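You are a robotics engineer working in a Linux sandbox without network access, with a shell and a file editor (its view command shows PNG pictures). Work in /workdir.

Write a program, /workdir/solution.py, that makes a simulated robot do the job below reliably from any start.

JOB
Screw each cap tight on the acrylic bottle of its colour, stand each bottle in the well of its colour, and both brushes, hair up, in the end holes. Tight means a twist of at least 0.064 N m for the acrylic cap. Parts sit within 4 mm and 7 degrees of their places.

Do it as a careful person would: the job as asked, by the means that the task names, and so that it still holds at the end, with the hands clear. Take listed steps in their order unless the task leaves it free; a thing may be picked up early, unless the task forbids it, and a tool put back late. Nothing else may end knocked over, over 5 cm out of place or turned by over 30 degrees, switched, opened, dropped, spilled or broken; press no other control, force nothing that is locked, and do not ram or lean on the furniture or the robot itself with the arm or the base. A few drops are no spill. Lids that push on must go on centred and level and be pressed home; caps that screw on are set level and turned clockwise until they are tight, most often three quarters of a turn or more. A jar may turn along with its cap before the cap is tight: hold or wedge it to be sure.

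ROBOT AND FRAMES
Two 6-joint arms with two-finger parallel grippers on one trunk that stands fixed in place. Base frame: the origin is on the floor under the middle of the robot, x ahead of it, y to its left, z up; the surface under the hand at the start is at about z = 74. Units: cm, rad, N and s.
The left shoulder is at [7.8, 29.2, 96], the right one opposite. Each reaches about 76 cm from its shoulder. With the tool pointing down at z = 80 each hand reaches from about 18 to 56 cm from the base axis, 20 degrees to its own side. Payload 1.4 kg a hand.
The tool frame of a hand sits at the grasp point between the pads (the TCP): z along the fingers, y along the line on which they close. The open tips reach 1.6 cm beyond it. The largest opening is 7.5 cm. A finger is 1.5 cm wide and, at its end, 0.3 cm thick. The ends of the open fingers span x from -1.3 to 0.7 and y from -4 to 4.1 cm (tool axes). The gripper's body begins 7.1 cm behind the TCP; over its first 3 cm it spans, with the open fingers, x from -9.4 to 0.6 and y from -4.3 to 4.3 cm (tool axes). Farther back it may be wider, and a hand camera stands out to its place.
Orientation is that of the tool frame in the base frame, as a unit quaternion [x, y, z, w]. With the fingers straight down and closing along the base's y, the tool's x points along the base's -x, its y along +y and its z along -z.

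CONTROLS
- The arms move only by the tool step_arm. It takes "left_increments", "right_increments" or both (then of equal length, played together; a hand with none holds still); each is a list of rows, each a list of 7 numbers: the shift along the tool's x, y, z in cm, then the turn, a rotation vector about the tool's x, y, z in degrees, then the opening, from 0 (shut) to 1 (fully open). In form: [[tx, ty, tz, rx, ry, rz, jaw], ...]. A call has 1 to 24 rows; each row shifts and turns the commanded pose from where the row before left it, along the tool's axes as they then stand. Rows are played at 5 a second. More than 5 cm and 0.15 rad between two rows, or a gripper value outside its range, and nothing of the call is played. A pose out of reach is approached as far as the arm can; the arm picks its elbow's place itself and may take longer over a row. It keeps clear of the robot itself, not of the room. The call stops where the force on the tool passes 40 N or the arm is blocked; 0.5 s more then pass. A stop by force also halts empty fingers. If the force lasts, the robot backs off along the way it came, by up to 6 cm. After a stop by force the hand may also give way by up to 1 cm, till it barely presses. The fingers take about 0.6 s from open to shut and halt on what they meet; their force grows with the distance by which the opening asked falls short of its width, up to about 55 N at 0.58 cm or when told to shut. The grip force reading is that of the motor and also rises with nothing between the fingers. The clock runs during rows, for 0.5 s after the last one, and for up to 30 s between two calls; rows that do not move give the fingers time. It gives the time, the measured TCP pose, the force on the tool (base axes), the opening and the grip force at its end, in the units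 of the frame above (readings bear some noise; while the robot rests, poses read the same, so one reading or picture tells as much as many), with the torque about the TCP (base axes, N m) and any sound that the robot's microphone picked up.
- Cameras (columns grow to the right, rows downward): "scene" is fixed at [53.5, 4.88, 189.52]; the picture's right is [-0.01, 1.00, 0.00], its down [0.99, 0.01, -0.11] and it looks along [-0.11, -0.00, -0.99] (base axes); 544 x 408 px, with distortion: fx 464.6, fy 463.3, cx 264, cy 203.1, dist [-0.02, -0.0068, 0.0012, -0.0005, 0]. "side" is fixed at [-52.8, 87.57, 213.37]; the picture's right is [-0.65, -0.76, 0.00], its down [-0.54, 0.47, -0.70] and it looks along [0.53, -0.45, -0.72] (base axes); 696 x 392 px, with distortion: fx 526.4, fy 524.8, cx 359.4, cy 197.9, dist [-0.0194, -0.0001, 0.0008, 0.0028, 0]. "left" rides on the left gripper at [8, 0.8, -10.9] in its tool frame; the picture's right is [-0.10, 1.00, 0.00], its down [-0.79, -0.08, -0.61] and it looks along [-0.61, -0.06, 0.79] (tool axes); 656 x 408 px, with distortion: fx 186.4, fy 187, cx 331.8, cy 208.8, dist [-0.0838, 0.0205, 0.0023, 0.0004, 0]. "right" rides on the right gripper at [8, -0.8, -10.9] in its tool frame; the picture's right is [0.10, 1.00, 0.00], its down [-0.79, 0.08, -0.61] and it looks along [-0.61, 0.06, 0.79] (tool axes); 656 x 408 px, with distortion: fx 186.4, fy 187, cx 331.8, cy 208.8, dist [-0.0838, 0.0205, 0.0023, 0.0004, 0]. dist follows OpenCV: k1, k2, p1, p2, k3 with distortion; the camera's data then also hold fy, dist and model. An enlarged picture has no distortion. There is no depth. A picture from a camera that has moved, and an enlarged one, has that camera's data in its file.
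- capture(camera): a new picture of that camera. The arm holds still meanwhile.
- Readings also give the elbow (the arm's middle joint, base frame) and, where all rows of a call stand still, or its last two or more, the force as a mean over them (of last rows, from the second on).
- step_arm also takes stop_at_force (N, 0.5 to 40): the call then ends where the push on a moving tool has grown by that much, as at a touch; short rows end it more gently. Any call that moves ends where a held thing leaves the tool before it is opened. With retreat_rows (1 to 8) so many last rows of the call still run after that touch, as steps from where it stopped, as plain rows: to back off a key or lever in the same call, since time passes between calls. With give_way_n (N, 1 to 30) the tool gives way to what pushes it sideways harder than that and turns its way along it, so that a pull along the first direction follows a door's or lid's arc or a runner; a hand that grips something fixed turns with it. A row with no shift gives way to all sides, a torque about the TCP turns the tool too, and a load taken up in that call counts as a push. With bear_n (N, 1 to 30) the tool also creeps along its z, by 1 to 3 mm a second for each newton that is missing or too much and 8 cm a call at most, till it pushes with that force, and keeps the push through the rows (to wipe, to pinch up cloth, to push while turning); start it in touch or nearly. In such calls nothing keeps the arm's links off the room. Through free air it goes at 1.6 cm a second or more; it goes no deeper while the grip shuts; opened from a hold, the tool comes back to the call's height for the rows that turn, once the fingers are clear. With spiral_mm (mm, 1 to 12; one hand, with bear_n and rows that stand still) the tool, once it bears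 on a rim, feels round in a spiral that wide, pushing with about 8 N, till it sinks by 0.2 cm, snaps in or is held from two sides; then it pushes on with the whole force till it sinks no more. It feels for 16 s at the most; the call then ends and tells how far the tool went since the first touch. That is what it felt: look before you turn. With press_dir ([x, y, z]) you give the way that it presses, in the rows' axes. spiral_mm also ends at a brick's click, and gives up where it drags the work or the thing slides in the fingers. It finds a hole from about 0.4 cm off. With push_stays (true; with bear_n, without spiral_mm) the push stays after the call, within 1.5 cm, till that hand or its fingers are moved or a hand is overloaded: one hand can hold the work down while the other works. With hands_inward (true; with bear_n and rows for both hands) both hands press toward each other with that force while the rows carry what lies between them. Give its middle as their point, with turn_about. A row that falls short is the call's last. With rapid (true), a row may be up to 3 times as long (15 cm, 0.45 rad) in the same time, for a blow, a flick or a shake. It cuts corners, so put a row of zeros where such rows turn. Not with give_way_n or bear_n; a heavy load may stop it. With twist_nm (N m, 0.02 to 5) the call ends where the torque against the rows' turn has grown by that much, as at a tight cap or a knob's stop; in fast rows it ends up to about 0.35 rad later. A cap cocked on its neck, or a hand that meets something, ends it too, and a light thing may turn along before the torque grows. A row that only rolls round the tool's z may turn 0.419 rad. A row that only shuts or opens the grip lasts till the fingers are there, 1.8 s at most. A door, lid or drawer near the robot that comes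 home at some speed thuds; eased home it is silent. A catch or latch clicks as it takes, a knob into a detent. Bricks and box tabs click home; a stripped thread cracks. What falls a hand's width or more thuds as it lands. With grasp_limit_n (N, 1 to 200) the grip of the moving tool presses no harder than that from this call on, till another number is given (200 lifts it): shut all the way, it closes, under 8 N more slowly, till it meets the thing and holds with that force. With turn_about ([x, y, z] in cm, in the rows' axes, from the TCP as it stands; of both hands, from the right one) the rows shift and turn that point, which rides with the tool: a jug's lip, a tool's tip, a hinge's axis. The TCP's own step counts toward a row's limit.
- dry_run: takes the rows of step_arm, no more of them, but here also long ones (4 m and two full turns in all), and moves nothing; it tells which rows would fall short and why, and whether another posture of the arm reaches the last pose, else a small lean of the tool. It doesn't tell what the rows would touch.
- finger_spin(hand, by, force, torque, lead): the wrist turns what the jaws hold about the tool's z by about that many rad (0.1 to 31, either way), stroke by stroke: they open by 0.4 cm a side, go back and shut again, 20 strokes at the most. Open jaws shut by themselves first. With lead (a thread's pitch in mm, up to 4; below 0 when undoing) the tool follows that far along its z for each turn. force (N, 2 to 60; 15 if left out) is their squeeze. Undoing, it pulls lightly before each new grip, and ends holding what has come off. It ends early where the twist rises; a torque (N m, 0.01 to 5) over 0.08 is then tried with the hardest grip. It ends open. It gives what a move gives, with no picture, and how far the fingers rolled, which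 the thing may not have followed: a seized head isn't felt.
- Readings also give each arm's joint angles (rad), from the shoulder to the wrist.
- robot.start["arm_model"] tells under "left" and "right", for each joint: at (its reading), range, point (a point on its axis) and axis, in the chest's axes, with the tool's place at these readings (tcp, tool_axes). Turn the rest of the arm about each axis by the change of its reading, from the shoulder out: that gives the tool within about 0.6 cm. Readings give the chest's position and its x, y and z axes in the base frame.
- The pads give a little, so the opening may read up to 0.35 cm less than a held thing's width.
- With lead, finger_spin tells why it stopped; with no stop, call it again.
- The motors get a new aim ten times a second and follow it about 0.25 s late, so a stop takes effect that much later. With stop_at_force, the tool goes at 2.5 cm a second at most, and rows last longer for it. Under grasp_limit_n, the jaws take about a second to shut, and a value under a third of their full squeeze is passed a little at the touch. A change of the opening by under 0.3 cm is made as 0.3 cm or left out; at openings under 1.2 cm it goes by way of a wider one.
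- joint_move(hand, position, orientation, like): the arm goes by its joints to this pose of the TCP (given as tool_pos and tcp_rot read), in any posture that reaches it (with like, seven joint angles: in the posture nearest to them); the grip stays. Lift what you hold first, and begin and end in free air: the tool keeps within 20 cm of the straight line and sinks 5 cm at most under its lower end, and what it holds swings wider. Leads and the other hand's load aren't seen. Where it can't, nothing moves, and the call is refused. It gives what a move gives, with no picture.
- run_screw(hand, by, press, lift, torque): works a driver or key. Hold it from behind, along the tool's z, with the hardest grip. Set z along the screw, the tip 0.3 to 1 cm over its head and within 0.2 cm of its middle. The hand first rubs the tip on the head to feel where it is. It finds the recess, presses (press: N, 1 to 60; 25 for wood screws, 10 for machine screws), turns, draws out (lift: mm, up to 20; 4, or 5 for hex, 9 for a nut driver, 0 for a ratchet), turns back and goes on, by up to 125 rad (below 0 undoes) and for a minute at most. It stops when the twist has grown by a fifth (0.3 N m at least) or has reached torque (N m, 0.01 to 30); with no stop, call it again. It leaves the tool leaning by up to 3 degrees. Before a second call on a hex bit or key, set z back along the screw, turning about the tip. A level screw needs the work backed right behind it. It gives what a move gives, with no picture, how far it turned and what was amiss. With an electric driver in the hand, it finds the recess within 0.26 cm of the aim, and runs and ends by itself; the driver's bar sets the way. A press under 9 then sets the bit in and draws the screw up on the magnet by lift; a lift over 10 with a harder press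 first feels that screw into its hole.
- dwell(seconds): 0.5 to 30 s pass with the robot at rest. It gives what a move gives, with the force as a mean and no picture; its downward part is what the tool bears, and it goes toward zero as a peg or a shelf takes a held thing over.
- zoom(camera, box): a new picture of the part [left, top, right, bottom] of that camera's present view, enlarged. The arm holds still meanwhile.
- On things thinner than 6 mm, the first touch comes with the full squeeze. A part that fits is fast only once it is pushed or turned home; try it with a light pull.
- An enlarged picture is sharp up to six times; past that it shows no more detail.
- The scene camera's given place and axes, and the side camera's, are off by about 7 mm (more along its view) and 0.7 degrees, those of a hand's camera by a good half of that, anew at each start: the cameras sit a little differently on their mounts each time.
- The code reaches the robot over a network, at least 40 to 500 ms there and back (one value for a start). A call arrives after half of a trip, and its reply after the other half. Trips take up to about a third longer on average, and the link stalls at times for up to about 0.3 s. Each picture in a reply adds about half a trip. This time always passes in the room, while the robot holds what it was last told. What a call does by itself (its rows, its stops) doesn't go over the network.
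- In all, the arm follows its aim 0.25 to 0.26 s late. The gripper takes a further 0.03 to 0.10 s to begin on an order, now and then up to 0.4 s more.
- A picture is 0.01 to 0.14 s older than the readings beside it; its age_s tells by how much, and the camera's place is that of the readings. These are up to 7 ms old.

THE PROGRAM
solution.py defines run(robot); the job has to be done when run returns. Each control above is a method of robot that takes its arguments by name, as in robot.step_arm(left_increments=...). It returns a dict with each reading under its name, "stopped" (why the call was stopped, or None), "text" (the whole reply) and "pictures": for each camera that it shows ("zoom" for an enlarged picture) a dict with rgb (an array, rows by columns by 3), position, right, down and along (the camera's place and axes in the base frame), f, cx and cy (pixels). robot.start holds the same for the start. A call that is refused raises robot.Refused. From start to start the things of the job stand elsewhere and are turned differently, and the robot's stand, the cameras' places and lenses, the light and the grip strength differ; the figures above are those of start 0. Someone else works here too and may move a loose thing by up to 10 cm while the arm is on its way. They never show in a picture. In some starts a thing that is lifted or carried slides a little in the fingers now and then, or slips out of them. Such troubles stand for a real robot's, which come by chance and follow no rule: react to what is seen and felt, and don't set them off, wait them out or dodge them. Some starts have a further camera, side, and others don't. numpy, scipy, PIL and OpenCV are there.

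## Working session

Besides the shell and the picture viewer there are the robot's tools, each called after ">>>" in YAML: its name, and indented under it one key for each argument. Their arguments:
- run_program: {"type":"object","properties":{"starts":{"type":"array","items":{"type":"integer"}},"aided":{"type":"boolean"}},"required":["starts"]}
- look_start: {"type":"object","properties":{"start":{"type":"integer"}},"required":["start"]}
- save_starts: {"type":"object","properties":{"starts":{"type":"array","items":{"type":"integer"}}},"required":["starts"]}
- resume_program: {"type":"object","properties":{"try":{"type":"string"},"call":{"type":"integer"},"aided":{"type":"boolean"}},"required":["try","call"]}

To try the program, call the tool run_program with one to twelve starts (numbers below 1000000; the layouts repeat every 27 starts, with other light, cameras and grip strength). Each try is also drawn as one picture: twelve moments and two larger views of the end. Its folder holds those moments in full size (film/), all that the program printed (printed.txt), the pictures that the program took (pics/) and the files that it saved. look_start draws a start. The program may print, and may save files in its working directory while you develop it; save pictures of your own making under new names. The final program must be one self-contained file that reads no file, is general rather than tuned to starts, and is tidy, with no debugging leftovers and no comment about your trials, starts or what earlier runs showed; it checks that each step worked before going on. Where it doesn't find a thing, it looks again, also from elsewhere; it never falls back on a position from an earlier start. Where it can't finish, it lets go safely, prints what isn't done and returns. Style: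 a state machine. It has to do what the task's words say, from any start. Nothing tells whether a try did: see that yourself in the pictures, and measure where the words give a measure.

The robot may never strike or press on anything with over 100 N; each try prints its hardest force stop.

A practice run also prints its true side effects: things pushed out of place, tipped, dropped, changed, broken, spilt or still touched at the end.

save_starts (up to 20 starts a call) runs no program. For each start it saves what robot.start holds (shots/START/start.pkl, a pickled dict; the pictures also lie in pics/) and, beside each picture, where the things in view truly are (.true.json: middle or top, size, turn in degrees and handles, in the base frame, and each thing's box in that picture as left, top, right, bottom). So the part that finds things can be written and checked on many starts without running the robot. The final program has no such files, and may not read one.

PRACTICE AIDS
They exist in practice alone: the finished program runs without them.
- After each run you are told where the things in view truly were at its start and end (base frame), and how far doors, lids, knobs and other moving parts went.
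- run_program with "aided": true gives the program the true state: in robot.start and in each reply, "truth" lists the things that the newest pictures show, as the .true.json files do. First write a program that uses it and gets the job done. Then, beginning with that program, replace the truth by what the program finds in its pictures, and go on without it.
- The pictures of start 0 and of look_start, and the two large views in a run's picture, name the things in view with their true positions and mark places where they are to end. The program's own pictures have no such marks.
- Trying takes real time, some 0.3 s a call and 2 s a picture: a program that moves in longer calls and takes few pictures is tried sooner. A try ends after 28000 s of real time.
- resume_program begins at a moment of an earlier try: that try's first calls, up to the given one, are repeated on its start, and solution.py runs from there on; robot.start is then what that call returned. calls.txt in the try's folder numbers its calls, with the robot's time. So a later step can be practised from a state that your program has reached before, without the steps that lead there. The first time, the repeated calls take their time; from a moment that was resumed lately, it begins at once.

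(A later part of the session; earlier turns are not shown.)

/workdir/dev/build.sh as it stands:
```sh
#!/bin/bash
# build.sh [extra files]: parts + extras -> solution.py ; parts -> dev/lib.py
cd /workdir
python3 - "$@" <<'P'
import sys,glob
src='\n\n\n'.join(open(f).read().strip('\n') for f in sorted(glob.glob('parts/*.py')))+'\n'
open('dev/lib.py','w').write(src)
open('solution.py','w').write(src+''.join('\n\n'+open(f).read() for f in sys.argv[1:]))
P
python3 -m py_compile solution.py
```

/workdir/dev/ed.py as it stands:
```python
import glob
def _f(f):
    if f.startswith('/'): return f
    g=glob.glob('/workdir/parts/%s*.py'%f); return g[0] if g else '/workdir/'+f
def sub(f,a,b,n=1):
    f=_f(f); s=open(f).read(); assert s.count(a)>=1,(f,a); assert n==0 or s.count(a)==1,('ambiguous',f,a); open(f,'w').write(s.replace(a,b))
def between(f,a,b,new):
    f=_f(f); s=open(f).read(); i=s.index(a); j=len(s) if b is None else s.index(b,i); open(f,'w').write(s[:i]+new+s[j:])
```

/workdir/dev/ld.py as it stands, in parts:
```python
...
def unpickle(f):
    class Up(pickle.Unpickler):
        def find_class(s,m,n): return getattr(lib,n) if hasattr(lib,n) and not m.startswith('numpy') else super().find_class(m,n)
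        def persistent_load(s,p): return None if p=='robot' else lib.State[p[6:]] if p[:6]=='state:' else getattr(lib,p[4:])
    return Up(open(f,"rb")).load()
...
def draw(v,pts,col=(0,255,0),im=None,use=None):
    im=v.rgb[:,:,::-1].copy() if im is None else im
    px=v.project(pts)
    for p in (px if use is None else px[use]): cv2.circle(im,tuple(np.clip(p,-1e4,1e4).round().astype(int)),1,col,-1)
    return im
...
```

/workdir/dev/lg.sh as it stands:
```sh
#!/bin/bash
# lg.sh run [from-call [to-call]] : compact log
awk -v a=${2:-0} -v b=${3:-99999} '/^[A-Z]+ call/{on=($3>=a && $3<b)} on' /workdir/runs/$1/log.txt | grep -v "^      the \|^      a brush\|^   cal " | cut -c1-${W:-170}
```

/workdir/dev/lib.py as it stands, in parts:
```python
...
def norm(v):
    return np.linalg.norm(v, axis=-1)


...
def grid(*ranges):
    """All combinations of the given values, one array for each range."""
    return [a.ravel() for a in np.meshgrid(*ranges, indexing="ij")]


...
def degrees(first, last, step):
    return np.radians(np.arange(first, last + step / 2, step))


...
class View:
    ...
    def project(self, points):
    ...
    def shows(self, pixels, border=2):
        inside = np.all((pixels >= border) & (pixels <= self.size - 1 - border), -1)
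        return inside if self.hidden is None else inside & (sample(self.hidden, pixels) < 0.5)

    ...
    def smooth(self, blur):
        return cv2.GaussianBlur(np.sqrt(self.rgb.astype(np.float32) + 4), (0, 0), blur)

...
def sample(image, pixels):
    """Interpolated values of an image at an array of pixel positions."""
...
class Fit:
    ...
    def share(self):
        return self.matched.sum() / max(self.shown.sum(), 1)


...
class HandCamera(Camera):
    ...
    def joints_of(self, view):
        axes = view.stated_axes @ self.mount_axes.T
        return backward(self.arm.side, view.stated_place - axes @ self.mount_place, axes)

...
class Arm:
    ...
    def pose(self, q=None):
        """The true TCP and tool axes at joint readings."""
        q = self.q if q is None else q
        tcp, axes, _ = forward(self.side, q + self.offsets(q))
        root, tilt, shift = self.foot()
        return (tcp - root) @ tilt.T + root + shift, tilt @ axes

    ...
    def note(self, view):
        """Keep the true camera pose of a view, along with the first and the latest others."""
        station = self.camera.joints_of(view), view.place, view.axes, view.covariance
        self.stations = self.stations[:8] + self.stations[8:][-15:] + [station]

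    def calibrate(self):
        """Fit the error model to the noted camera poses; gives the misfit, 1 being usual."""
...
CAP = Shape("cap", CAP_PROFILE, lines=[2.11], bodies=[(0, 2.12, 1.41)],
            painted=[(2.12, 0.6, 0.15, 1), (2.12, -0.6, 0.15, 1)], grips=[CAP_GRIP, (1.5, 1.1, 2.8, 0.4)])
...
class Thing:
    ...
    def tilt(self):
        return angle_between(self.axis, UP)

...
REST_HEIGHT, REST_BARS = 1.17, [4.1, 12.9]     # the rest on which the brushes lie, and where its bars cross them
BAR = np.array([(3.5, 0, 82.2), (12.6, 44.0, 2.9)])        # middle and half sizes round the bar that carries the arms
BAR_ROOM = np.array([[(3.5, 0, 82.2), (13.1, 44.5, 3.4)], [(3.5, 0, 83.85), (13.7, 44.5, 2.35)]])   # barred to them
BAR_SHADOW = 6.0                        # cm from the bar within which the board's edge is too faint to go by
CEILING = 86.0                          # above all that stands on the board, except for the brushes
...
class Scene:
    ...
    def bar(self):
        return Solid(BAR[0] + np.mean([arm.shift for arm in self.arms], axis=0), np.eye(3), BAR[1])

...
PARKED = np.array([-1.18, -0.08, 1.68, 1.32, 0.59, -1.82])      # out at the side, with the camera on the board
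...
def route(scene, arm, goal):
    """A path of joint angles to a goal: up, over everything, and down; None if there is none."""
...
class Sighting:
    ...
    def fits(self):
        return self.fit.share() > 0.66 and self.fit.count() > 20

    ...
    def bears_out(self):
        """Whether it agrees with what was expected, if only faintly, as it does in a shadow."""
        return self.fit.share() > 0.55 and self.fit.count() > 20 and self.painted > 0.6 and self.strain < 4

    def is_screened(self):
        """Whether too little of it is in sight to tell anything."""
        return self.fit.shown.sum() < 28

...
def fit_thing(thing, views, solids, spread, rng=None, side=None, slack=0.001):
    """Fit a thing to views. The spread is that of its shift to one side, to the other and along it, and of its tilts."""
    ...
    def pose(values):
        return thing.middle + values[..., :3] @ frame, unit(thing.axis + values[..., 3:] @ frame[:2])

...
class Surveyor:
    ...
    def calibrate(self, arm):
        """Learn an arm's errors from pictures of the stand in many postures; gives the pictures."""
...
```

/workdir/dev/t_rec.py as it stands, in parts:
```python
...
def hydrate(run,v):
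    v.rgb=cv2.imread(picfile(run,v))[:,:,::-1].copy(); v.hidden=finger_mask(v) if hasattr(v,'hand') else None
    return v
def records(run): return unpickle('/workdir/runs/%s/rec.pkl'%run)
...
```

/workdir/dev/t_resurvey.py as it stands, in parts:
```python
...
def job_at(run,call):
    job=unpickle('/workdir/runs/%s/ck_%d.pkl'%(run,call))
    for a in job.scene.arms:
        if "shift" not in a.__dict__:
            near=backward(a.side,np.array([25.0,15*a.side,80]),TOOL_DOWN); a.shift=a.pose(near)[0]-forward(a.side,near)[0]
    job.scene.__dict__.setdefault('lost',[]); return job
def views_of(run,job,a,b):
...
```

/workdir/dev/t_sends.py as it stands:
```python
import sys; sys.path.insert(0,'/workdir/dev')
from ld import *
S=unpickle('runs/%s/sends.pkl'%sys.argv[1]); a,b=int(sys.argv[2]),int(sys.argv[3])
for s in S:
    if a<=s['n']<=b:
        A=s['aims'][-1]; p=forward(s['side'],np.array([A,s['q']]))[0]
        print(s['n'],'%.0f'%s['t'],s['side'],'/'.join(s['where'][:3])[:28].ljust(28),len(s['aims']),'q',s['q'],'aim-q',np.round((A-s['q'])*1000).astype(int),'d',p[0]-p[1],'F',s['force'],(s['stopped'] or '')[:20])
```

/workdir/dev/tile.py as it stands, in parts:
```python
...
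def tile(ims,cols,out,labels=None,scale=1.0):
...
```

```bash
cd /workdir; cat dev/plan_all.sh; (dev/plan_all.sh > /tmp/plan_all.txt 2>&1 &) ; cat > /tmp/a.py <<'E'
import sys; sys.path.insert(0,'/workdir/dev')
from t_resurvey import *
F=[]
for f in glob.glob('runs/030_*/sends.pkl')+glob.glob('runs/029_*/sends.pkl'):
    S=unpickle(f)
    F+=[(norm(a['force']),f[5:16],a['n']) for a,b in zip(S,S[1:]) if b['where'][0]=='settle']
print(len(F),[(round(float(a),1),b,c) for a,b,c in sorted(F)[-25:]])
job=job_at('030_start60',1373); sc=job.scene; arm=job.worker.arms[0]
p=route(sc,arm,PARKED); print(p is not None and arm.pose(p)[0][:10])
run='030_start60'
job=job_at(run,134); sc=job.scene
V=views_of(run,job,51,134)
for arm in job.worker.arms:
    arm.stations=[]
    for v in V:
        if hasattr(v,'hand') and v.covariance is not None:
            q=arm.camera.joints_of(v)
            if not np.isnan(q).any() and norm(arm.pose(q)[0]-v.hand[0][0])<1e-6: arm.note(v)
    print(len(arm.stations),arm.calibrate(),arm.shift)
E
python3 /tmp/a.py
```

```text
cd /workdir; dev/build.sh; (python3 dev/t_plan.py $(seq 0 13) > /tmp/plan1.txt & python3 dev/t_plan.py $(seq 14 26) > /tmp/plan2.txt; wait); cat /tmp/plan1.txt /tmp/plan2.txt > /tmp/plan.txt; grep -c cost /tmp/plan.txt; awk '/==/{s=$3} /NONE|make room|LYING|TROUBLE/{print s,$0} /time/{t=t" "$2"/"$4} END{print t}' /tmp/plan.txt | uniq
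2387 [(13.4, '029_start46', 1160), (13.6, '029_start46', 1221), (13.6, '029_start30', 751), (13.7, '030_start67', 1042), (13.7, '029_start46', 1255), (13.8, '029_start33', 656), (13.8, '030_start54', 478), (13.9, '029_start46', 1195), (13.9, '030_start54', 402), (14.1, '030_start54', 885), (14.6, '030_start54', 405), (14.6, '030_start75', 102), (14.9, '030_start54', 566), (17.7, '030_start54', 479), (17.8, '030_start54', 475), (20.0, '030_start54', 476), (23.2, '030_start54', 480), (24.1, '030_start54', 481), (26.5, '030_start54', 477), (28.3, '030_start54', 403), (28.4, '030_start54', 400), (28.6, '030_start54', 406), (35.4, '030_start54', 407), (35.7, '030_start54', 401), (36.8, '030_start54', 404)]
[[35.23 26.88 86.48]
 [35.72 26.88 87.47]
 [36.22 26.88 88.46]
 [36.71 26.88 89.45]
 [36.73 26.88 90.45]
 [36.73 26.88 91.44]
 [36.73 26.88 92.43]
 [36.73 26.88 93.42]
 [36.73 26.88 94.41]
 [36.73 26.88 94.41]]
17 4.838963722801953 [-0.04  0.72 -0.07]
15 0.8931339113856558 [ 0.19  0.59 -0.28]
```

```bash
cd /workdir; cat > /tmp/a.py <<'E'
import sys; sys.path.insert(0,'/workdir/dev')
from t_resurvey import *
run='030_start60'
job=job_at(run,134); sc=job.scene
V=views_of(run,job,51,134)
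for arm in job.worker.arms[:1]:
    old=np.array([s[0] for s in arm.stations]); arm.stations=[]
    for v in V:
        if hasattr(v,'hand') and v.covariance is not None:
            q=arm.camera.joints_of(v)
            if not np.isnan(q).any() and norm(old-q).min()<0.01: arm.note(v)
    print(len(arm.stations),arm.calibrate(),arm.shift)
E
python3 /tmp/a.py; W=200 dev/lg.sh 030_start60 520 560 | grep -v "sp 0.[45]0" | head -40
```

```text
15 0.9619940641466397 [-0.04  0.67 -0.04]
CHOOSE call 533 t 1012 cpu 73 
PICK call 533 t 1012 cpu 80 the bottle of well 4 left cost 24.23 lean 35 held -125 from [31.65 55.55 75.6 ] -> [ 40.17 -11.06  76.35] LYING
      fit #540 bottle L8.82 sp 0.15 share 0.86 n 51/59 paint 0.62 d [-0.02  0.03  0.06] err [-0.05 -0.15 -0.05] tilt 89.2/90
      settle 0.05/0.09 n541
      closed gap 3.33 off [ 0.16  0.14 -0.01]
PLACE call 542 t 1041 cpu 81 
      fit #545 bottle L8.82 sp 0.10 share 0.52 n 18/25+32/71 paint 0.67 d [-0.   -0.09 -0.06] err [0.19 0.32 0.51] tilt 91.0/90
    load [-0.33 -0.08  1.36] [-0.82 -0.    0.57] slid 0.72
      fit #548 bottle L8.82 sp 0.10 share 0.50 n 22/29+31/76 paint 0.66 d [-0.06  0.02 -0.01] err [ 0.12 -0.12  0.34] tilt 90.8/91
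    load [-0.37 -0.13  1.57] [-0.82 -0.    0.57] slid 0.23
      fit #551 bottle L8.82 sp 0.10 share 0.59 n 10/34+56/77 paint 0.75 d [-0.    0.01  0.04] err [-0.08 -0.33  0.06] tilt 88.8/90
      fit #551 bottle L8.82 sp 0.10 share 0.56 n 14/25 paint 0.38 d [0.12 0.   0.23] err [ 0.04 -0.34  0.24] tilt 89.8/90
    load [-0.66 -0.02  2.32] [-0.82 -0.01  0.57] slid 0.82
      settle 0.04/0.15 n555
      fit #556 bottle L8.82 sp 0.10 share 0.37 n 18/39+25/78 paint 0.59 d [-0.07  0.08 -0.04] err [ 0.15 -0.9  -0.35] tilt 90.0/90
      fit #556 bottle L8.82 sp 0.10 share 0.56 n 22/39 paint 0.61 d [-0.04  0.1  -0.02] err [ 0.18 -0.88 -0.33] tilt 89.7/90
    load [-0.66 -0.02  2.32] [-0.82 -0.01  0.57] slid None
      settle 0.16/0.20 n559
      down push 0: off [-0.05  0.1  -0.12] F [ 2.3 -0.9  0.8]
      fit #563 bottle L8.82 sp 0.15 share 0.50 n 16/32 paint 0.27 d [ 0.63 -0.05 -0.  ] err [ 0.83 -1.14 -0.05] tilt 90.8/90
      fit #563 bottle L8.82 sp 0.15 share 0.47 n 15/32 paint 0.28 d [ 0.62 -0.03  0.01] err [ 0.83 -1.12 -0.04] tilt 90.6/90
      fit #563 bottle L8.82 sp 0.15 share 0.50 n 5/35+56/88 paint 0.72 d [-0.27  0.55 -0.13] err [-0.06 -0.54 -0.18] tilt 83.9/90
  !!! Trouble('the bottle of well 4 is not to be seen where it should be') 
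```

```bash
cd /workdir; cat > /tmp/a.py <<'E'
import sys; sys.path.insert(0,'/workdir/dev')
from t_resurvey import *
run='030_start60'
job=job_at(run,754); sc=job.scene
for r in records(run):
    if r['views'][0].call in (759,804,848,891,936) and r['thing'].shape is CAP and np.min(r['slack'])<.01:
        V=[hydrate(run,v) for v in r['views']]
        S=[sc.bar() if abs(s.half[0]-11.9)<.01 else s for s in r['solids']]
        s=fit_thing(r['thing'],V,S,r['spread'],job.worker.rng,r['side'],r['slack'])
        print(V[0].call,len(V),r['spread'][0],'%.2f'%s.fit.share(),s.fit.matched,s.fit.shown,'paint %.2f'%s.painted,'fits',s.fits(),'scr',s.is_screened(),'bears',s.bears_out(),s.thing.middle-r['out'].middle+r['truth'][0],np.degrees(s.thing.tilt()).round())
E
python3 /tmp/a.py
```

```text
759 1 0.25 0.00 [0] [0] paint 0.00 fits False scr True bears False [-0.05  0.16  0.06] 0.0
759 1 0.8 0.00 [0] [0] paint 0.00 fits False scr True bears False [-0.05  0.16  0.06] 0.0
759 2 0.25 0.65 [ 0 34] [ 0 52] paint 0.57 fits False scr False bears False [-0.07  0.2   0.05] 0.0
804 1 0.25 0.00 [0] [0] paint 0.00 fits False scr True bears False [0.21 0.01 0.06] 0.0
804 1 0.8 0.00 [0] [0] paint 0.00 fits False scr True bears False [0.21 0.01 0.06] 0.0
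804 2 0.25 0.71 [ 0 45] [ 0 63] paint 0.86 fits True scr False bears True [ 0.26 -0.17  0.07] 0.0
848 1 0.25 0.39 [22] [57] paint 0.86 fits False scr False bears False [-0.04 -0.09  0.07] 0.0
848 1 0.8 0.67 [32] [48] paint 0.86 fits True scr False bears False [ 0.    0.31 -0.5 ] 15.0
848 2 0.25 0.57 [22 41] [57 53] paint 0.92 fits False scr False bears True [ 0.04 -0.13  0.13] 0.0
891 1 0.25 0.56 [25] [45] paint 0.43 fits False scr False bears False [-0.02 -0.01  0.05] 0.0
891 1 0.8 0.53 [25] [47] paint 0.51 fits False scr False bears False [-0.07  0.14 -0.07] 10.0
891 2 0.25 0.67 [26 40] [45 53] paint 0.69 fits True scr False bears True [-0.02 -0.01  0.05] 0.0
936 1 0.25 0.56 [23] [41] paint 0.86 fits False scr False bears False [ 0.07  0.06 -0.1 ] 0.0
936 1 0.8 0.75 [43] [57] paint 0.86 fits True scr False bears True [ 0.04  0.07 -0.18] 3.0
```

```bash
cd /workdir; cat > /tmp/a.py <<'E'
import sys; sys.path.insert(0,'/workdir/dev')
from t_resurvey import *
run='030_start60'
job=job_at(run,754); sc=job.scene; b=sc.bar(); print(b.centre,b.half)
seen=set(); ims=[];labs=[]
for r in records(run):
    if r['views'][0].call in (759,848,891,936) and r['thing'].shape is CAP and np.min(r['slack'])<.01:
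        for v in r['views']:
            if v.call in seen: continue
            seen.add(v.call); v=hydrate(run,v); print(v.call,v.place)
            im=np.clip(v.rgb[:,:,::-1]*1.5,0,255).astype(np.uint8).copy()
            for x,z,col in ((15.4,84.3,(0,255,0)),(15.4,79.5,(255,0,0)),(16.1,85.1,(0,0,255))):
                P=np.stack(grid(x+.15,np.arange(-20,10,.25),z-.2),1); P=P[(P-v.place)@v.axes[:,2]>1]
                draw(v,P,col,im)
            ims.append(im); labs.append(str(v.call))
tile(ims,2,'view/a.png',labs)
E
python3 /tmp/a.py
```

```text
[ 3.61  0.67 81.93] [12.6 44.   2.9]
759 [12.19 -7.05 91.82]
760 [ 16.08 -60.74 108.22]
848 [16.31 -9.54 93.06]
849 [ 16.25  60.25 108.01]
891 [15.75 -7.61 92.72]
892 [ 16.11 -60.76 108.02]
936 [16.94 -8.2  93.1 ]
```

View /workdir/view/a.png

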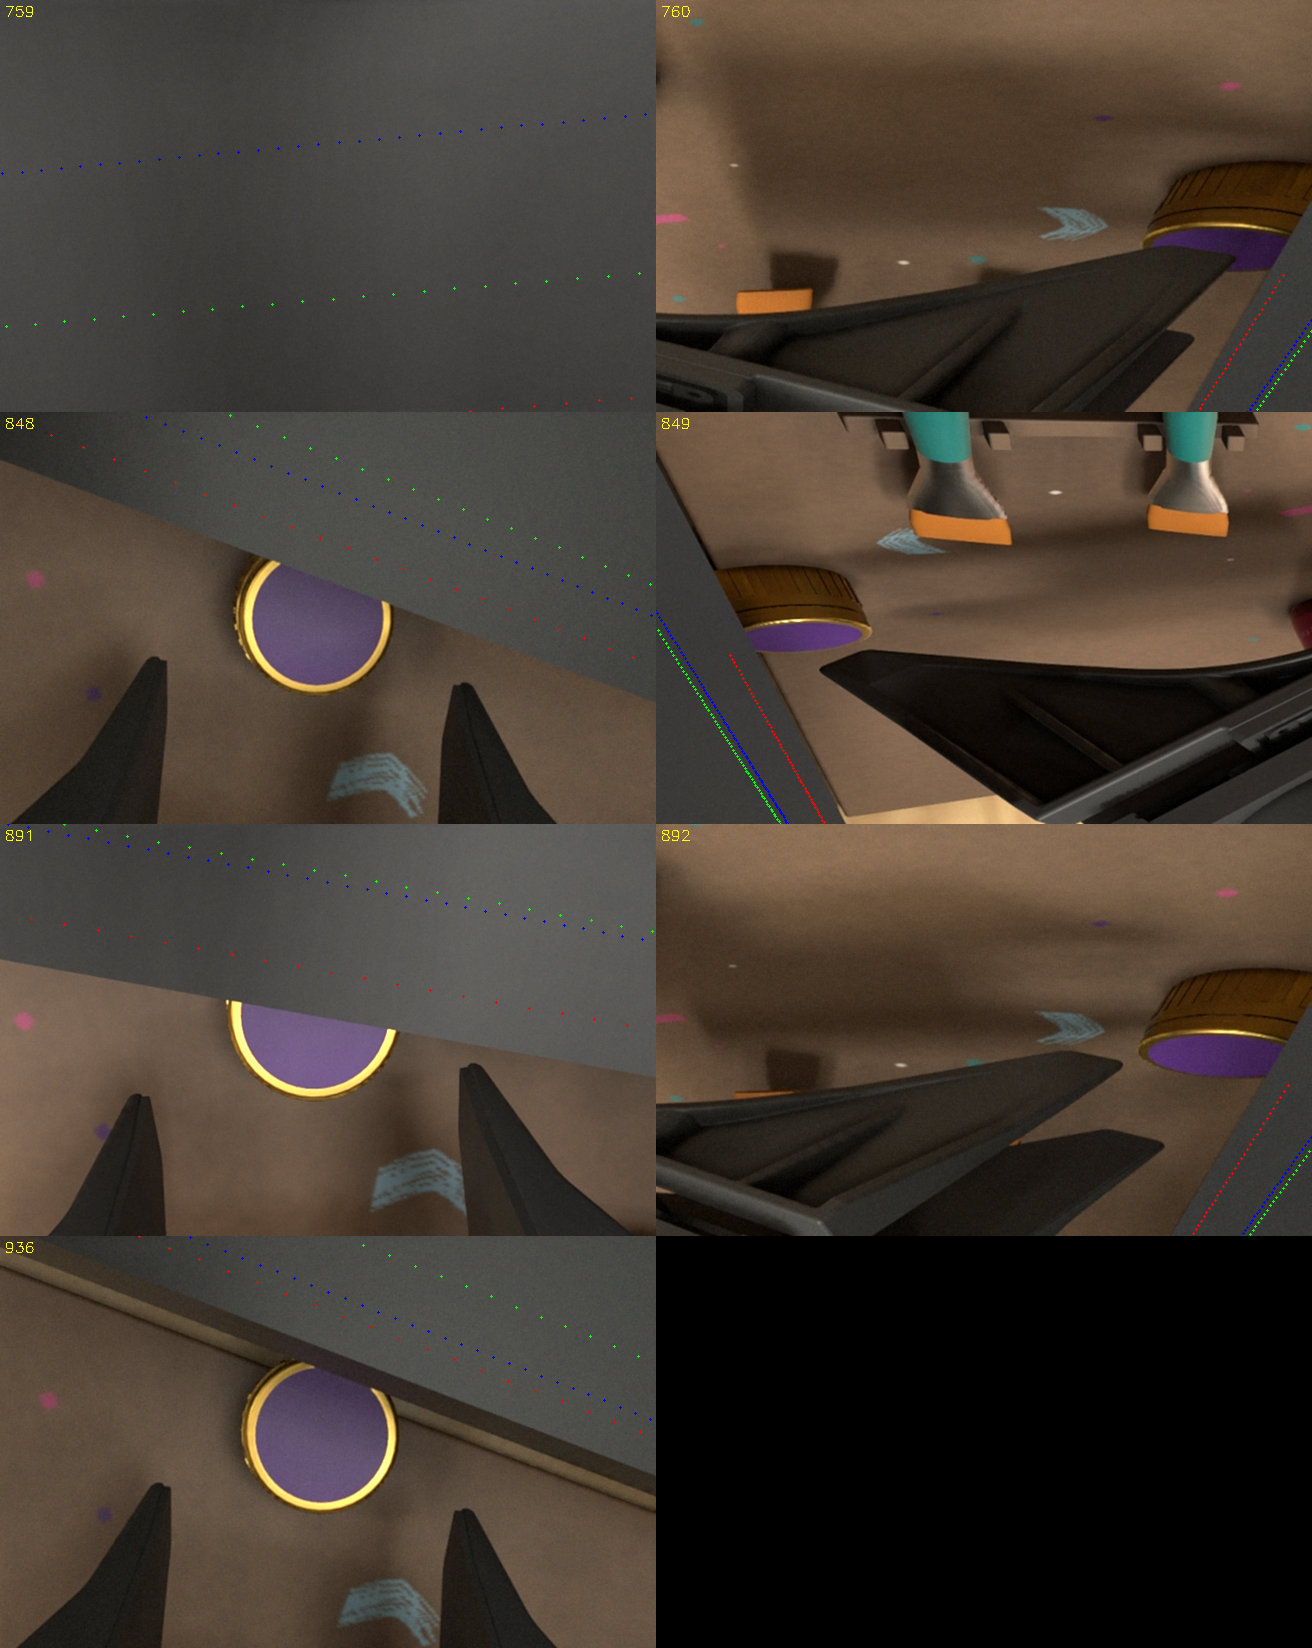

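```bash
cd /workdir; cat > /tmp/a.py <<'E'
import sys; sys.path.insert(0,'/workdir/dev')
from t_resurvey import *
for run,ck,a,b in (('030_start60',134,51,134),('030_start78',82,8,82),('030_start75',82,8,82),('030_start80',82,8,82)):
    cks=sorted(int(f.split('ck_')[1][:-4]) for f in glob.glob('runs/%s/ck_*.pkl'%run)); ck=cks[1]
    job=job_at(run,ck); sc=job.scene; sh=np.mean([a.shift for a in sc.arms],0)
    V=[v for v in views_of(run,job,a,ck) if hasattr(v,'hand')]
    xs,zs=np.arange(14.5,18,.1),np.arange(78,87,.1); M=np.zeros((len(xs),len(zs)))
    for v in V:
        im=v.smooth(1.5); g=np.hypot(norm(cv2.Sobel(im,-1,1,0)),norm(cv2.Sobel(im,-1,0,1))); g=np.minimum(g,1.5).astype(np.float32)
        P=np.stack(np.meshgrid(xs,np.arange(-38,38,1.),zs,indexing='ij'),-1)+sh
        px=v.project(P); ok=v.shows(px)&((P-v.place)@v.axes[:,2]>3)
        M+=((sample(g,px)-.4)*ok).sum(1)
    for lo,hi in ((0,40),(40,90)):
        i,j=np.unravel_index(M[:,lo:hi].argmax(),M[:,lo:hi].shape); print(run,len(V),'x %.1f z %.1f'%(xs[i],zs[j+lo]),M[i,j+lo].round(),sh)
E
python3 /tmp/a.py; cat /tmp/plan_all.txt
```

```text
030_start60 32 x 16.4 z 79.6 341.0 [ 0.15  0.66 -0.23]
030_start60 32 x 16.3 z 86.0 180.0 [ 0.15  0.66 -0.23]
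030_start78 28 x 16.3 z 79.6 197.0 [-0.11 -0.93 -0.24]
030_start78 28 x 16.0 z 85.7 91.0 [-0.11 -0.93 -0.24]
030_start75 31 x 16.1 z 79.5 226.0 [-1.74  0.12 -0.28]
030_start75 31 x 17.8 z 82.0 124.0 [-1.74  0.12 -0.28]
030_start80 28 x 15.9 z 78.1 60.0 [ 2.14 -0.7  -0.15]
030_start80 28 x 17.4 z 83.5 52.0 [ 2.14 -0.7  -0.15]
bash: line 330: dev/plan_all.sh: Permission denied
```

```bash
cd /workdir; cat > /tmp/e.py <<'E'
import sys; sys.path.insert(0,'/workdir/dev')
from ed import *
sub('60','''BAR = np.array([(3.5, 0, 82.2), (12.6, 44.0, 2.9)])        # middle and half sizes round the bar that carries the arms
''','''BAR = np.array([(3.5, 0, 82.9), (13.05, 44.3, 3.3)])       # middle and half sizes of the bar that carries the arms
''')
sub('60','BAR_SHADOW = 6.0 ','BAR_SHADOW = 5.5 ')
E
python3 /tmp/e.py; dev/build.sh; cat > /tmp/a.py <<'E'
import sys; sys.path.insert(0,'/workdir/dev')
from t_resurvey import *
run='030_start60'
job=job_at(run,754); sc=job.scene
for r in records(run):
    if r['views'][0].call in (759,804,848,891,936) and r['thing'].shape is CAP and np.min(r['slack'])<.01:
        V=[hydrate(run,v) for v in r['views']]
        S=[sc.bar() if abs(s.half[0]-11.9)<.01 else s for s in r['solids']]
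        s=fit_thing(r['thing'],V,S,r['spread'],job.worker.rng,r['side'],r['slack'])
        print(V[0].call,len(V),r['spread'][0],'%.2f'%s.fit.share(),s.fit.matched,s.fit.shown,'paint %.2f'%s.painted,'fits',s.fits(),'scr',s.is_screened(),'bears',s.bears_out(),s.thing.middle-r['out'].middle+r['truth'][0],np.degrees(s.thing.tilt()).round())
E
python3 /tmp/a.py; time bash dev/plan_all.sh
```

```text
759 1 0.25 0.00 [0] [0] paint 0.00 fits False scr True bears False [-0.05  0.16  0.06] 0.0
759 1 0.8 0.00 [0] [0] paint 0.00 fits False scr True bears False [-0.05  0.16  0.06] 0.0
759 2 0.25 0.74 [ 0 31] [ 0 42] paint 0.57 fits True scr False bears False [-0.08  0.19  0.06] 0.0
804 1 0.25 0.00 [0] [0] paint 0.00 fits False scr True bears False [0.21 0.01 0.06] 0.0
804 1 0.8 0.00 [0] [0] paint 0.00 fits False scr True bears False [0.21 0.01 0.06] 0.0
804 2 0.25 0.98 [ 0 43] [ 0 44] paint 0.86 fits True scr False bears True [ 0.24 -0.16  0.07] 0.0
848 1 0.25 0.64 [25] [39] paint 0.83 fits False scr False bears True [-0.02 -0.03  0.01] 0.0
848 1 0.8 0.80 [32] [40] paint 0.83 fits True scr False bears True [ 0.01 -0.02 -0.39] 3.0
848 2 0.25 0.72 [17 40] [39 40] paint 0.92 fits True scr False bears True [ 0.01 -0.14  0.14] 0.0
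891 1 0.25 0.93 [26] [28] paint 0.75 fits True scr False bears True [-0.02 -0.01  0.05] 0.0
891 1 0.8 0.84 [21] [25] paint 0.75 fits True scr True bears True [ 0.02 -0.16  0.09] 9.0
891 2 0.25 0.84 [25 36] [28 45] paint 0.90 fits True scr False bears True [-0.02 -0.01  0.06] 0.0
936 1 0.25 0.57 [23] [40] paint 0.86 fits False scr False bears False [ 0.07  0.06 -0.1 ] 0.0
936 1 0.8 0.74 [37] [50] paint 0.86 fits True scr False bears True [ 0.04  0.09 -0.19] 3.0
576
0      make room True ['the bottle of well 5', 'the cap of well 5']
4      make room True ['the bottle of well 4', 'the cap of well 4']
4      make room True ['the bottle of well 5', 'the cap of well 5']
6      bottle3 l cost 7.09 lean 0 th 90 from [31.7 55.2 75.7] -> [24.   -7.59 76.35] LYING
6      make room True ['the bottle of well 4', 'the cap of well 4']
16      bottle4 r cost 6.82 lean 15 th 90 from [ 51.1 -53.3  75.8] -> [ 39.   -28.59  76.35] LYING
24      make room True ['the bottle of well 3', 'the cap of well 3']
26      make room True ['the bottle of well 4', 'the cap of well 4']
 45.7/24 34.4/22 34.1/21 37.7/22 54.1/23 34.1/23 48.9/19 32.5/22 35.9/21 22.5/18 26.6/19 36.3/21 27.9/21 34.8/23 34.2/21 36.3/22 50.0/25 33.1/22 33.6/21 38.9/23 37.6/22 35.2/21 30.7/21 19.5/16 42.8/22 31.0/21 31.4/20
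real	8m26.177s
user	15m12.290s
sys	0m32.480s
```

```bash
cd /workdir; cat > dev/t_turn.py <<'E'
import sys,re,glob
for f in sorted(glob.glob('/workdir/runs/%s_*/log.txt'%sys.argv[1])):
    out=[];rel=None
    for l in open(f):
        m=re.match(r'\s+placed the bottle.*\(\[.*\], (\S+), \d+\) \(\[.*\], (\S+), \d+\)',l)
        if m:
            if rel is not None: out.append(seq)
            rel=float(m[1])-float(m[2]); seq=[]; tot=0; by=float(m[2])
        m=re.match(r'\s+stroke (\d+) of (\d+) stopped (\w+) \(\[.*, (\S+)\], (\S+), \d+\) \(\[.*\], (\S+), \d+\)',l)
        if m and rel is not None:
            r=float(m[5])-float(m[6]); d=(rel-r+60)%360-60; tot+=d; rel=r; db=(by-float(m[6])+180)%360-180; by=float(m[6])
            seq.append('%d%s(%d)'%(tot,'!' if m[3]=='True' else '',db))
    out.append(seq)
    print(f.split('/')[3][4:],' | '.join(' '.join(s[3:]) for s in out))
E
python3 dev/t_turn.py 030
```

```text
start54 445(2) 595!(1) 714!(7) | 446(2) 593!(4) 708!(3) | 442(3) 590!(2) 711!(11) | 445(2) 592(4) 711!(22) 721!(2) | 446(2) 595(1) 720!(14) 721!(2)
start55 447(1) 596(2) 715!(22) 720!(-2) | 447(2) 596(2) 716!(20) 720!(7) | 444(2) 592!(2) 709!(3) | 446(2) 594(2) 715!(19) 720!(4) | 446(1) 596!(1) 715!(2)
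start56 448(1) 597(2) 713!(25) 714(11) 720!(23) | 443(3) 591!(2) 712!(7) | 443(2) 590!(3) 708!(4) | 444(2) 591!(2) 708!(4) | 447(1) 596!(2) 711!(1)
start59 447(1) 596!(1) 609(-1) 638(1) 720!(18) 720!(2) | 447(1) 596(0) 720!(16) 720!(1) | 444(2) 592!(3) 709!(17) | 447(0) 596(1) 720!(16) 720!(5) | 445(1) 594!(1) 721!(10)
start60 449(1) 598(2) 721!(18) 721!(2) | 449(1) 598!(1) 720!(4) | 446(1) 595(1) 721!(14) 720!(3) | 446(2) 593!(2) 714!(16) | 446(1) 594(2) 720!(14) 720!(1)
start62 447(3) 595(2) 715!(20) 721!(-4) | 184(1) 331(2) 479(2) 628(1) 716!(12) 719!(-1) | 448(1) 597!(1) 720!(15) | 447(1) 594(2) 719!(16) 721!(-1) | 449(1) 598!(1) 714!(4)
start63 449(1) 600!(0) 717!(1) | 450(1) 600!(1) 721!(8) | 446(2) 596!(0) 641(1) 670!(0) 712!(1) | 449(0) 599!(1) 719!(2) | 195(1) 344(1) 492(1) 642!(1) 703!(1)
start64 447(2) 597!(0) 710!(16) | 447(1) 596(1) 719!(18) 720!(1) | 448(1) 597!(1) 721!(6) | 448(0) 597(1) 719!(19) 719!(2) | 444(1) 592!(1) 712!(2)
start67 447(1) 596(1) 719!(17) 720!(1) | 448(2) 597!(1) 602(-1) 631(1) 720!(11) 720!(1) | 447(1) 596(1) 719!(17) 719!(3) | 445(2) 591(3) 720!(11) 720!(2) | 447(2) 596!(2) 721!(10)
start75 448(1) 596(2) 715!(21) 721!(-2) | 444(3) 592!(2) 714!(5) | 443(2) 590(3) 714!(16) 719!(-2) | 447(1) 596(1) 721!(16) 721!(2) | 446(0) 595!(1) 720!(7)
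start78 448(1) 599(0) 721!(18) 720!(3) | 448(0) 597!(1) 714!(-1) | 448(1) 597(1) 720!(17) 720!(3) | 446(1) 593!(3) 713!(-1) | 446(1) 595!(1) 713!(0)
start80 446(2) 593!(3) 714!(6) | 443(2) 591!(3) 708!(0) | 444(1) 592!(2) 714!(13) | 446(2) 594!(2) 711!(2) | 448(1) 597(1) 711(26) 720!(21) 720!(3)
```

```bash
cd /workdir; cat > /tmp/a.py <<'E'
import re
END={56:([49,-12,18,97,82],[-87,-57,134,38,157]),80:([-17,166,-117,-72,-87],[-143,-175,28,155,61]),54:([173,75,19,75,-108],[-159,-68,100,72,-124]),63:([-50,49,57,-52,94],[-129,38,128,63,121]),64:([20,22,-131,150,108],[151,62,-81,-78,173]),55:([0,-40,93,166,129],[161,-39,39,-45,22]),78:([94,-135,-13,165,-75],[-141,-82,-25,21,-158])}
for s,(B,C) in END.items():
    out=[]
    for l in open('/workdir/runs/030_start%d/log.txt'%s):
        m=re.match(r'\s+placed the bottle of well (\d).*\(\[.*\], (\S+), \d+\) \(\[.*\], (\S+), \d+\)',l)
        if m:
            i=5-int(m[1]); rel=float(m[2])-float(m[3]); out.append(720+((rel-(C[i]-B[i]))+180)%360-180)
    print(s,out)
E
python3 /tmp/a.py; grep -n "stroke" runs/030_start80/log.txt | head -12; python3 dev/t_sends.py 030_start80 0 400 | grep stroke | head -40
```

```text
56 [720.0, 720.0, 715.0, 716.0, 720.0]
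80 [720.0, 719.0, 718.0, 720.0, 720.0]
54 [721.0, 720.0, 720.0, 721.0, 721.0]
63 [720.0, 721.0, 717.0, 720.0, 720.0]
64 [720.0, 720.0, 721.0, 719.0, 719.0]
55 [720.0, 721.0, 718.0, 719.0, 720.0]
78 [720.0, 718.0, 720.0, 719.0, 719.0]
105:    stroke 150 of 150 stopped False ([32.6, -33.6, 84.0], 63.0, 0) ([32.6, -33.6, 79.0], -85.0, 0)
112:    stroke 149 of 150 stopped False ([32.4, -33.6, 83.8], -88.0, 0) ([32.4, -33.6, 79.0], -87.0, 0)
119:    stroke 149 of 150 stopped False ([32.5, -33.5, 83.7], 122.0, 0) ([32.5, -33.5, 79.0], -88.0, 0)
126:    stroke 149 of 150 stopped False ([32.3, -33.4, 83.6], -28.0, 0) ([32.3, -33.4, 79.0], -90.0, 0)
135:    stroke 127 of 140 stopped True ([32.3, -33.2, 83.5], -178.0, 0) ([32.3, -33.2, 79.0], -93.0, 0)
144:    stroke 9 of 30 stopped True ([32.1, -33.2, 83.4], 55.0, 0) ([32.1, -33.2, 79.0], -99.0, 0)
235:    stroke 149 of 150 stopped False ([27.0, -16.6, 84.0], -146.0, 0) ([27.0, -16.6, 79.0], -12.0, 0)
242:    stroke 150 of 150 stopped False ([27.1, -17.0, 83.8], 63.0, 0) ([27.1, -17.0, 79.0], -15.0, 0)
249:    stroke 150 of 150 stopped False ([27.0, -17.0, 83.7], -87.0, 0) ([27.0, -17.0, 79.0], -18.0, 0)
256:    stroke 149 of 150 stopped False ([27.1, -17.2, 83.6], 123.0, 0) ([27.1, -17.2, 79.0], -20.0, 0)
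265:    stroke 118 of 140 stopped True ([27.0, -17.2, 83.5], -28.0, 0) ([27.0, -17.2, 79.0], -23.0, 0)
274:    stroke 16 of 30 stopped True ([26.9, -17.3, 83.4], -145.0, 0) ([26.9, -17.3, 79.0], -23.0, 0)
184 384 -1 follow/stroke/tighten        3 q [ 0.03  0.11  2.24  0.74  1.59 -1.18] aim-q [  1  13  10   9 -46   5] d [-0.77  0.77 -0.69] F [ 1.2 -0.7 15.1] 
185 393 -1 stroke/tighten/tighten       22 q [-0.28  0.13  2.22  0.74  1.61  1.11] aim-q [ 0 13 11 -8 43 16] d [-0.48 -0.59 -0.67] F [ 1.9 -1.4 21.3] 
186 394 -1 follow/stroke/tighten        3 q [-0.28  0.12  2.22  0.75  1.6   1.13] aim-q [ 0 -1 -4  3 -2  2] d [0.1  0.01 0.1 ] F [-1.9 -0.3  0.5] 
187 396 -1 grip/stroke/tighten          2 q [-0.28  0.12  2.22  0.75  1.6   1.13] aim-q [ 1 -1 -3  3  0  6] d [0.08 0.03 0.09] F [-0.7 -0.8 -1.6] 
188 399 -1 follow/stroke/tighten        13 q [-0.1   0.21  2.11  0.77  1.6  -0.1 ] aim-q [  2   2  -7   5  -2 -24] d [ 0.12 -0.04  0.11] F [ 5.7 -1.4 -1.2] 
189 403 -1 follow/stroke/tighten        13 q [ 0.04  0.1   2.23  0.75  1.59 -1.18] aim-q [  0   0   1 -11  -2 -10] d [ 0.25  0.02 -0.04] F [ 4.8 -0.7 -0.6] 
195 411 -1 follow/stroke/tighten        3 q [ 0.04  0.11  2.25  0.73  1.6  -1.18] aim-q [ -1  19  10  -2 -52   6] d [-0.58  0.83 -0.86] F [ 1.9 -0.5 19.9] 
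196 420 -1 stroke/tighten/tighten       22 q [-0.28  0.13  2.23  0.74  1.61  1.11] aim-q [  0  12  14 -14  40  26] d [-0.39 -0.53 -0.71] F [ 0.4 -1.7 22. ] 
197 421 -1 follow/stroke/tighten        3 q [-0.27  0.12  2.22  0.74  1.61  1.13] aim-q [-3 -1 -5  4 -7  7] d [0.13 0.01 0.14] F [ 0.3 -0.4  0.3] 
198 423 -1 grip/stroke/tighten          2 q [-0.28  0.13  2.22  0.74  1.6   1.13] aim-q [-2 -2  0  2 -5  6] d [0.03 0.04 0.08] F [-3.5  0.1 -1.2] 
199 426 -1 follow/stroke/tighten        13 q [-0.1   0.21  2.11  0.77  1.6  -0.1 ] aim-q [  0   2  -3   1  -2 -28] d [ 0.07 -0.1   0.01] F [ 4.7 -1.8 -0.5] 
200 430 -1 follow/stroke/tighten        13 q [ 0.04  0.11  2.24  0.74  1.59 -1.18] aim-q [ 1 -2  1 -8 -2 -6] d [0.22 0.05 0.03] F [ 4.  -0.1 -1.4] 
204 435 -1 follow/stroke/tighten        3 q [ 0.05  0.12  2.24  0.73  1.6  -1.17] aim-q [  0  17  12   5 -37  13] d [-0.84  0.59 -0.79] F [ 0.1 -0.6 21.3] 
205 442 -1 stroke/tighten/tighten       22 q [-0.28  0.13  2.24  0.72  1.61  1.12] aim-q [ 1 15  8 -6 40 21] d [-0.4  -0.52 -0.65] F [ 0.4 -3.6 22.6] 
206 443 -1 follow/stroke/tighten        3 q [-0.27  0.13  2.23  0.73  1.61  1.13] aim-q [-1 -1 -3  2 -7  7] d [0.11 0.07 0.12] F [-3.  -0.5 -0.9] 
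207 444 -1 grip/stroke/tighten          2 q [-0.27  0.13  2.23  0.73  1.6   1.13] aim-q [-2 -1 -3  3 -5  6] d [0.09 0.03 0.1 ] F [-0.9 -0.7 -1.8] 
208 448 -1 follow/stroke/tighten        13 q [-0.09  0.22  2.11  0.76  1.6  -0.1 ] aim-q [  1   0  -1   1  -2 -22] d [ 0.02 -0.04  0.01] F [ 1.3 -0.1 -1. ] 
209 451 -1 follow/stroke/tighten        13 q [ 0.05  0.11  2.24  0.73  1.59 -1.18] aim-q [-1  4 -2 -9 -1 -5] d [ 0.27  0.01 -0.06] F [ 5.1 -0.1 -0.8] 
214 459 -1 follow/stroke/tighten        3 q [ 0.05  0.12  2.25  0.73  1.59 -1.17] aim-q [ -3  18   9   7 -52  -6] d [-0.75  0.73 -0.82] F [ 1.6  1.2 20.9] 
215 468 -1 stroke/tighten/tighten       22 q [-0.27  0.13  2.24  0.72  1.61  1.12] aim-q [ 1 13 10 -9 39 22] d [-0.38 -0.49 -0.64] F [ 0.1 -2.1 22.4] 
216 470 -1 follow/stroke/tighten        3 q [-0.27  0.12  2.24  0.73  1.6   1.13] aim-q [-1  0 -4  7 -5 10] d [0.02 0.08 0.11] F [-1.9 -0.8 -0.9] 
217 471 -1 grip/stroke/tighten          2 q [-0.27  0.12  2.23  0.73  1.6   1.13] aim-q [ 1 -2 -2  5 -4 10] d [0.02 0.11 0.1 ] F [-0.2  0.2 -1.1] 
218 474 -1 follow/stroke/tighten        13 q [-0.09  0.21  2.12  0.75  1.6  -0.09] aim-q [  3   0  -2   3  -1 -23] d [ 0.03 -0.03  0.05] F [ 5.4 -0.7 -1.3] 
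219 478 -1 follow/stroke/tighten        13 q [ 0.05  0.11  2.24  0.73  1.59 -1.17] aim-q [  0  -5   5 -10  -3  -9] d [ 0.12  0.04 -0.01] F [ 4.3 -0.4 -1.4] 
223 484 -1 follow/stroke/tighten        3 q [ 0.05  0.12  2.25  0.72  1.59 -1.16] aim-q [  1  13  17 -11 -35  12] d [-0.58  0.59 -0.8 ] F [ 1.4  0.7 20.4] 
224 491 -1 stroke/tighten/tighten       20 q [-0.23  0.17  2.19  0.73  1.61  0.76] aim-q [-24  -8  45 -25  39 222] d [-0.37 -0.6  -0.84] F [-4.1 -0.2  5.9] stopped in row 19 (r
225 493 -1 grip/stroke/tighten          2 q [-0.23  0.18  2.19  0.73  1.61  0.75] aim-q [-2 -5  1  0 -3 11] d [0.08 0.   0.12] F [-3.6 -0.1  0.3] 
227 499 -1 follow/stroke/tighten        22 q [ 0.05  0.11  2.25  0.72  1.59 -1.16] aim-q [ 4 -1  0 -7 -2 -8] d [0.22 0.14 0.01] F [ 5.1  0.3 -1.2] 
231 505 -1 follow/stroke/tighten        3 q [ 0.05  0.12  2.27  0.72  1.59 -1.17] aim-q [  1  22   9   5 -49  11] d [-0.81  0.82 -0.89] F [ 0.4  0.2 23. ] 
232 506 -1 stroke/tighten/tighten       5 q [ 0.04  0.14  2.23  0.73  1.61 -1.01] aim-q [-42  66 -32 -14 -45 337] d [-0.49  0.65 -1.18] F [ 2.4  2.4 13.5] stopped in row 3 (ri
233 509 -1 grip/stroke/tighten          2 q [ 0.04  0.13  2.23  0.73  1.61 -1.02] aim-q [ 0  4  1 -3 -3  9] d [-0.05  0.07 -0.13] F [-0.3  1.3  0.4] 
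235 512 -1 follow/stroke/tighten        4 q [ 0.06  0.1   2.26  0.71  1.6  -1.16] aim-q [ -1   0  -3  -4  -9 -15] d [0.25 0.1  0.02] F [ 5.3  0.1 -0.6] 
333 682 -1 follow/stroke/tighten        3 q [ 0.78  0.07  2.28  0.74  1.58 -1.09] aim-q [ -7   9  11   7 -46  -9] d [-0.86 -0.04 -0.57] F [ 1.8  2.3 17.2] 
334 690 -1 stroke/tighten/tighten       22 q [0.44 0.07 2.29 0.73 1.59 1.17] aim-q [-2 10 12 -4 49 24] d [ 0.03 -0.9  -0.63] F [ 1.6  0.3 18.6] 
335 692 -1 follow/stroke/tighten        3 q [0.44 0.06 2.29 0.74 1.61 1.2 ] aim-q [-5 -3 -4  8 -1  1] d [ 0.06 -0.09  0.16] F [0.6 0.1 0.8] 
336 693 -1 grip/stroke/tighten          2 q [0.44 0.06 2.29 0.74 1.6  1.2 ] aim-q [-3 -2 -5 10  0  2] d [ 0.04 -0.08  0.16] F [ 2.1  0.6 -2.4] 
337 696 -1 follow/stroke/tighten        13 q [ 0.62  0.17  2.16  0.77  1.59 -0.03] aim-q [  2  -5   1   6  -3 -26] d [-0.08 -0.07  0.14] F [ 0.9 -1.5 -0.2] 
338 700 -1 follow/stroke/tighten        13 q [ 0.78  0.07  2.27  0.74  1.58 -1.09] aim-q [ -4  -7   0  -1  -3 -16] d [0.15 0.03 0.16] F [ 4.1  3.1 -0.9] 
343 707 -1 follow/stroke/tighten        3 q [ 0.77  0.08  2.28  0.73  1.59 -1.1 ] aim-q [ -7  13  12   6 -50  -8] d [-0.99 -0.03 -0.71] F [ 0.   0.6 22.1] 
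344 716 -1 stroke/tighten/tighten       22 q [0.43 0.07 2.3  0.73 1.6  1.17] aim-q [-3 11 12 -9 42 15] d [ 0.06 -0.79 -0.62] F [ 1.4 -1.7 23.3] 
```

```bash
cd /workdir; ls; wc -l parts/*; cat dev/build.sh; cat dev/go.sh
```

```text
__pycache__
dev
parts
pics
runs
shots
solution.py
start0
view
    18 parts/00_head.py
   145 parts/10_geometry.py
   199 parts/20_pictures.py
   108 parts/30_stand.py
   260 parts/40_arm.py
   155 parts/50_things.py
   169 parts/60_scene.py
   262 parts/70_planning.py
   292 parts/80_finding.py
   156 parts/85_eyes.py
   284 parts/90_hands.py
   138 parts/95_job.py
  2186 total
#!/bin/bash
# build.sh [extra files]: parts + extras -> solution.py ; parts -> dev/lib.py
cd /workdir
python3 - "$@" <<'P'
import sys,glob
src='\n\n\n'.join(open(f).read().strip('\n') for f in sorted(glob.glob('parts/*.py')))+'\n'
open('dev/lib.py','w').write(src)
open('solution.py','w').write(src+''.join('\n\n'+open(f).read() for f in sys.argv[1:]))
P
python3 -m py_compile solution.py
#!/bin/bash
# go.sh "python config line(s)": build with harness; e.g. go.sh "RESUME=('019_start2',80); MODES={None:'0b'}"
cd /workdir; python3 - "$1" <<'Q'
import sys
open('dev/trace_cfg.py','w').write(open('dev/trace.py').read().replace('#CONFIG',sys.argv[1]))
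Q
dev/build.sh dev/harness.py dev/trace_cfg.py
```

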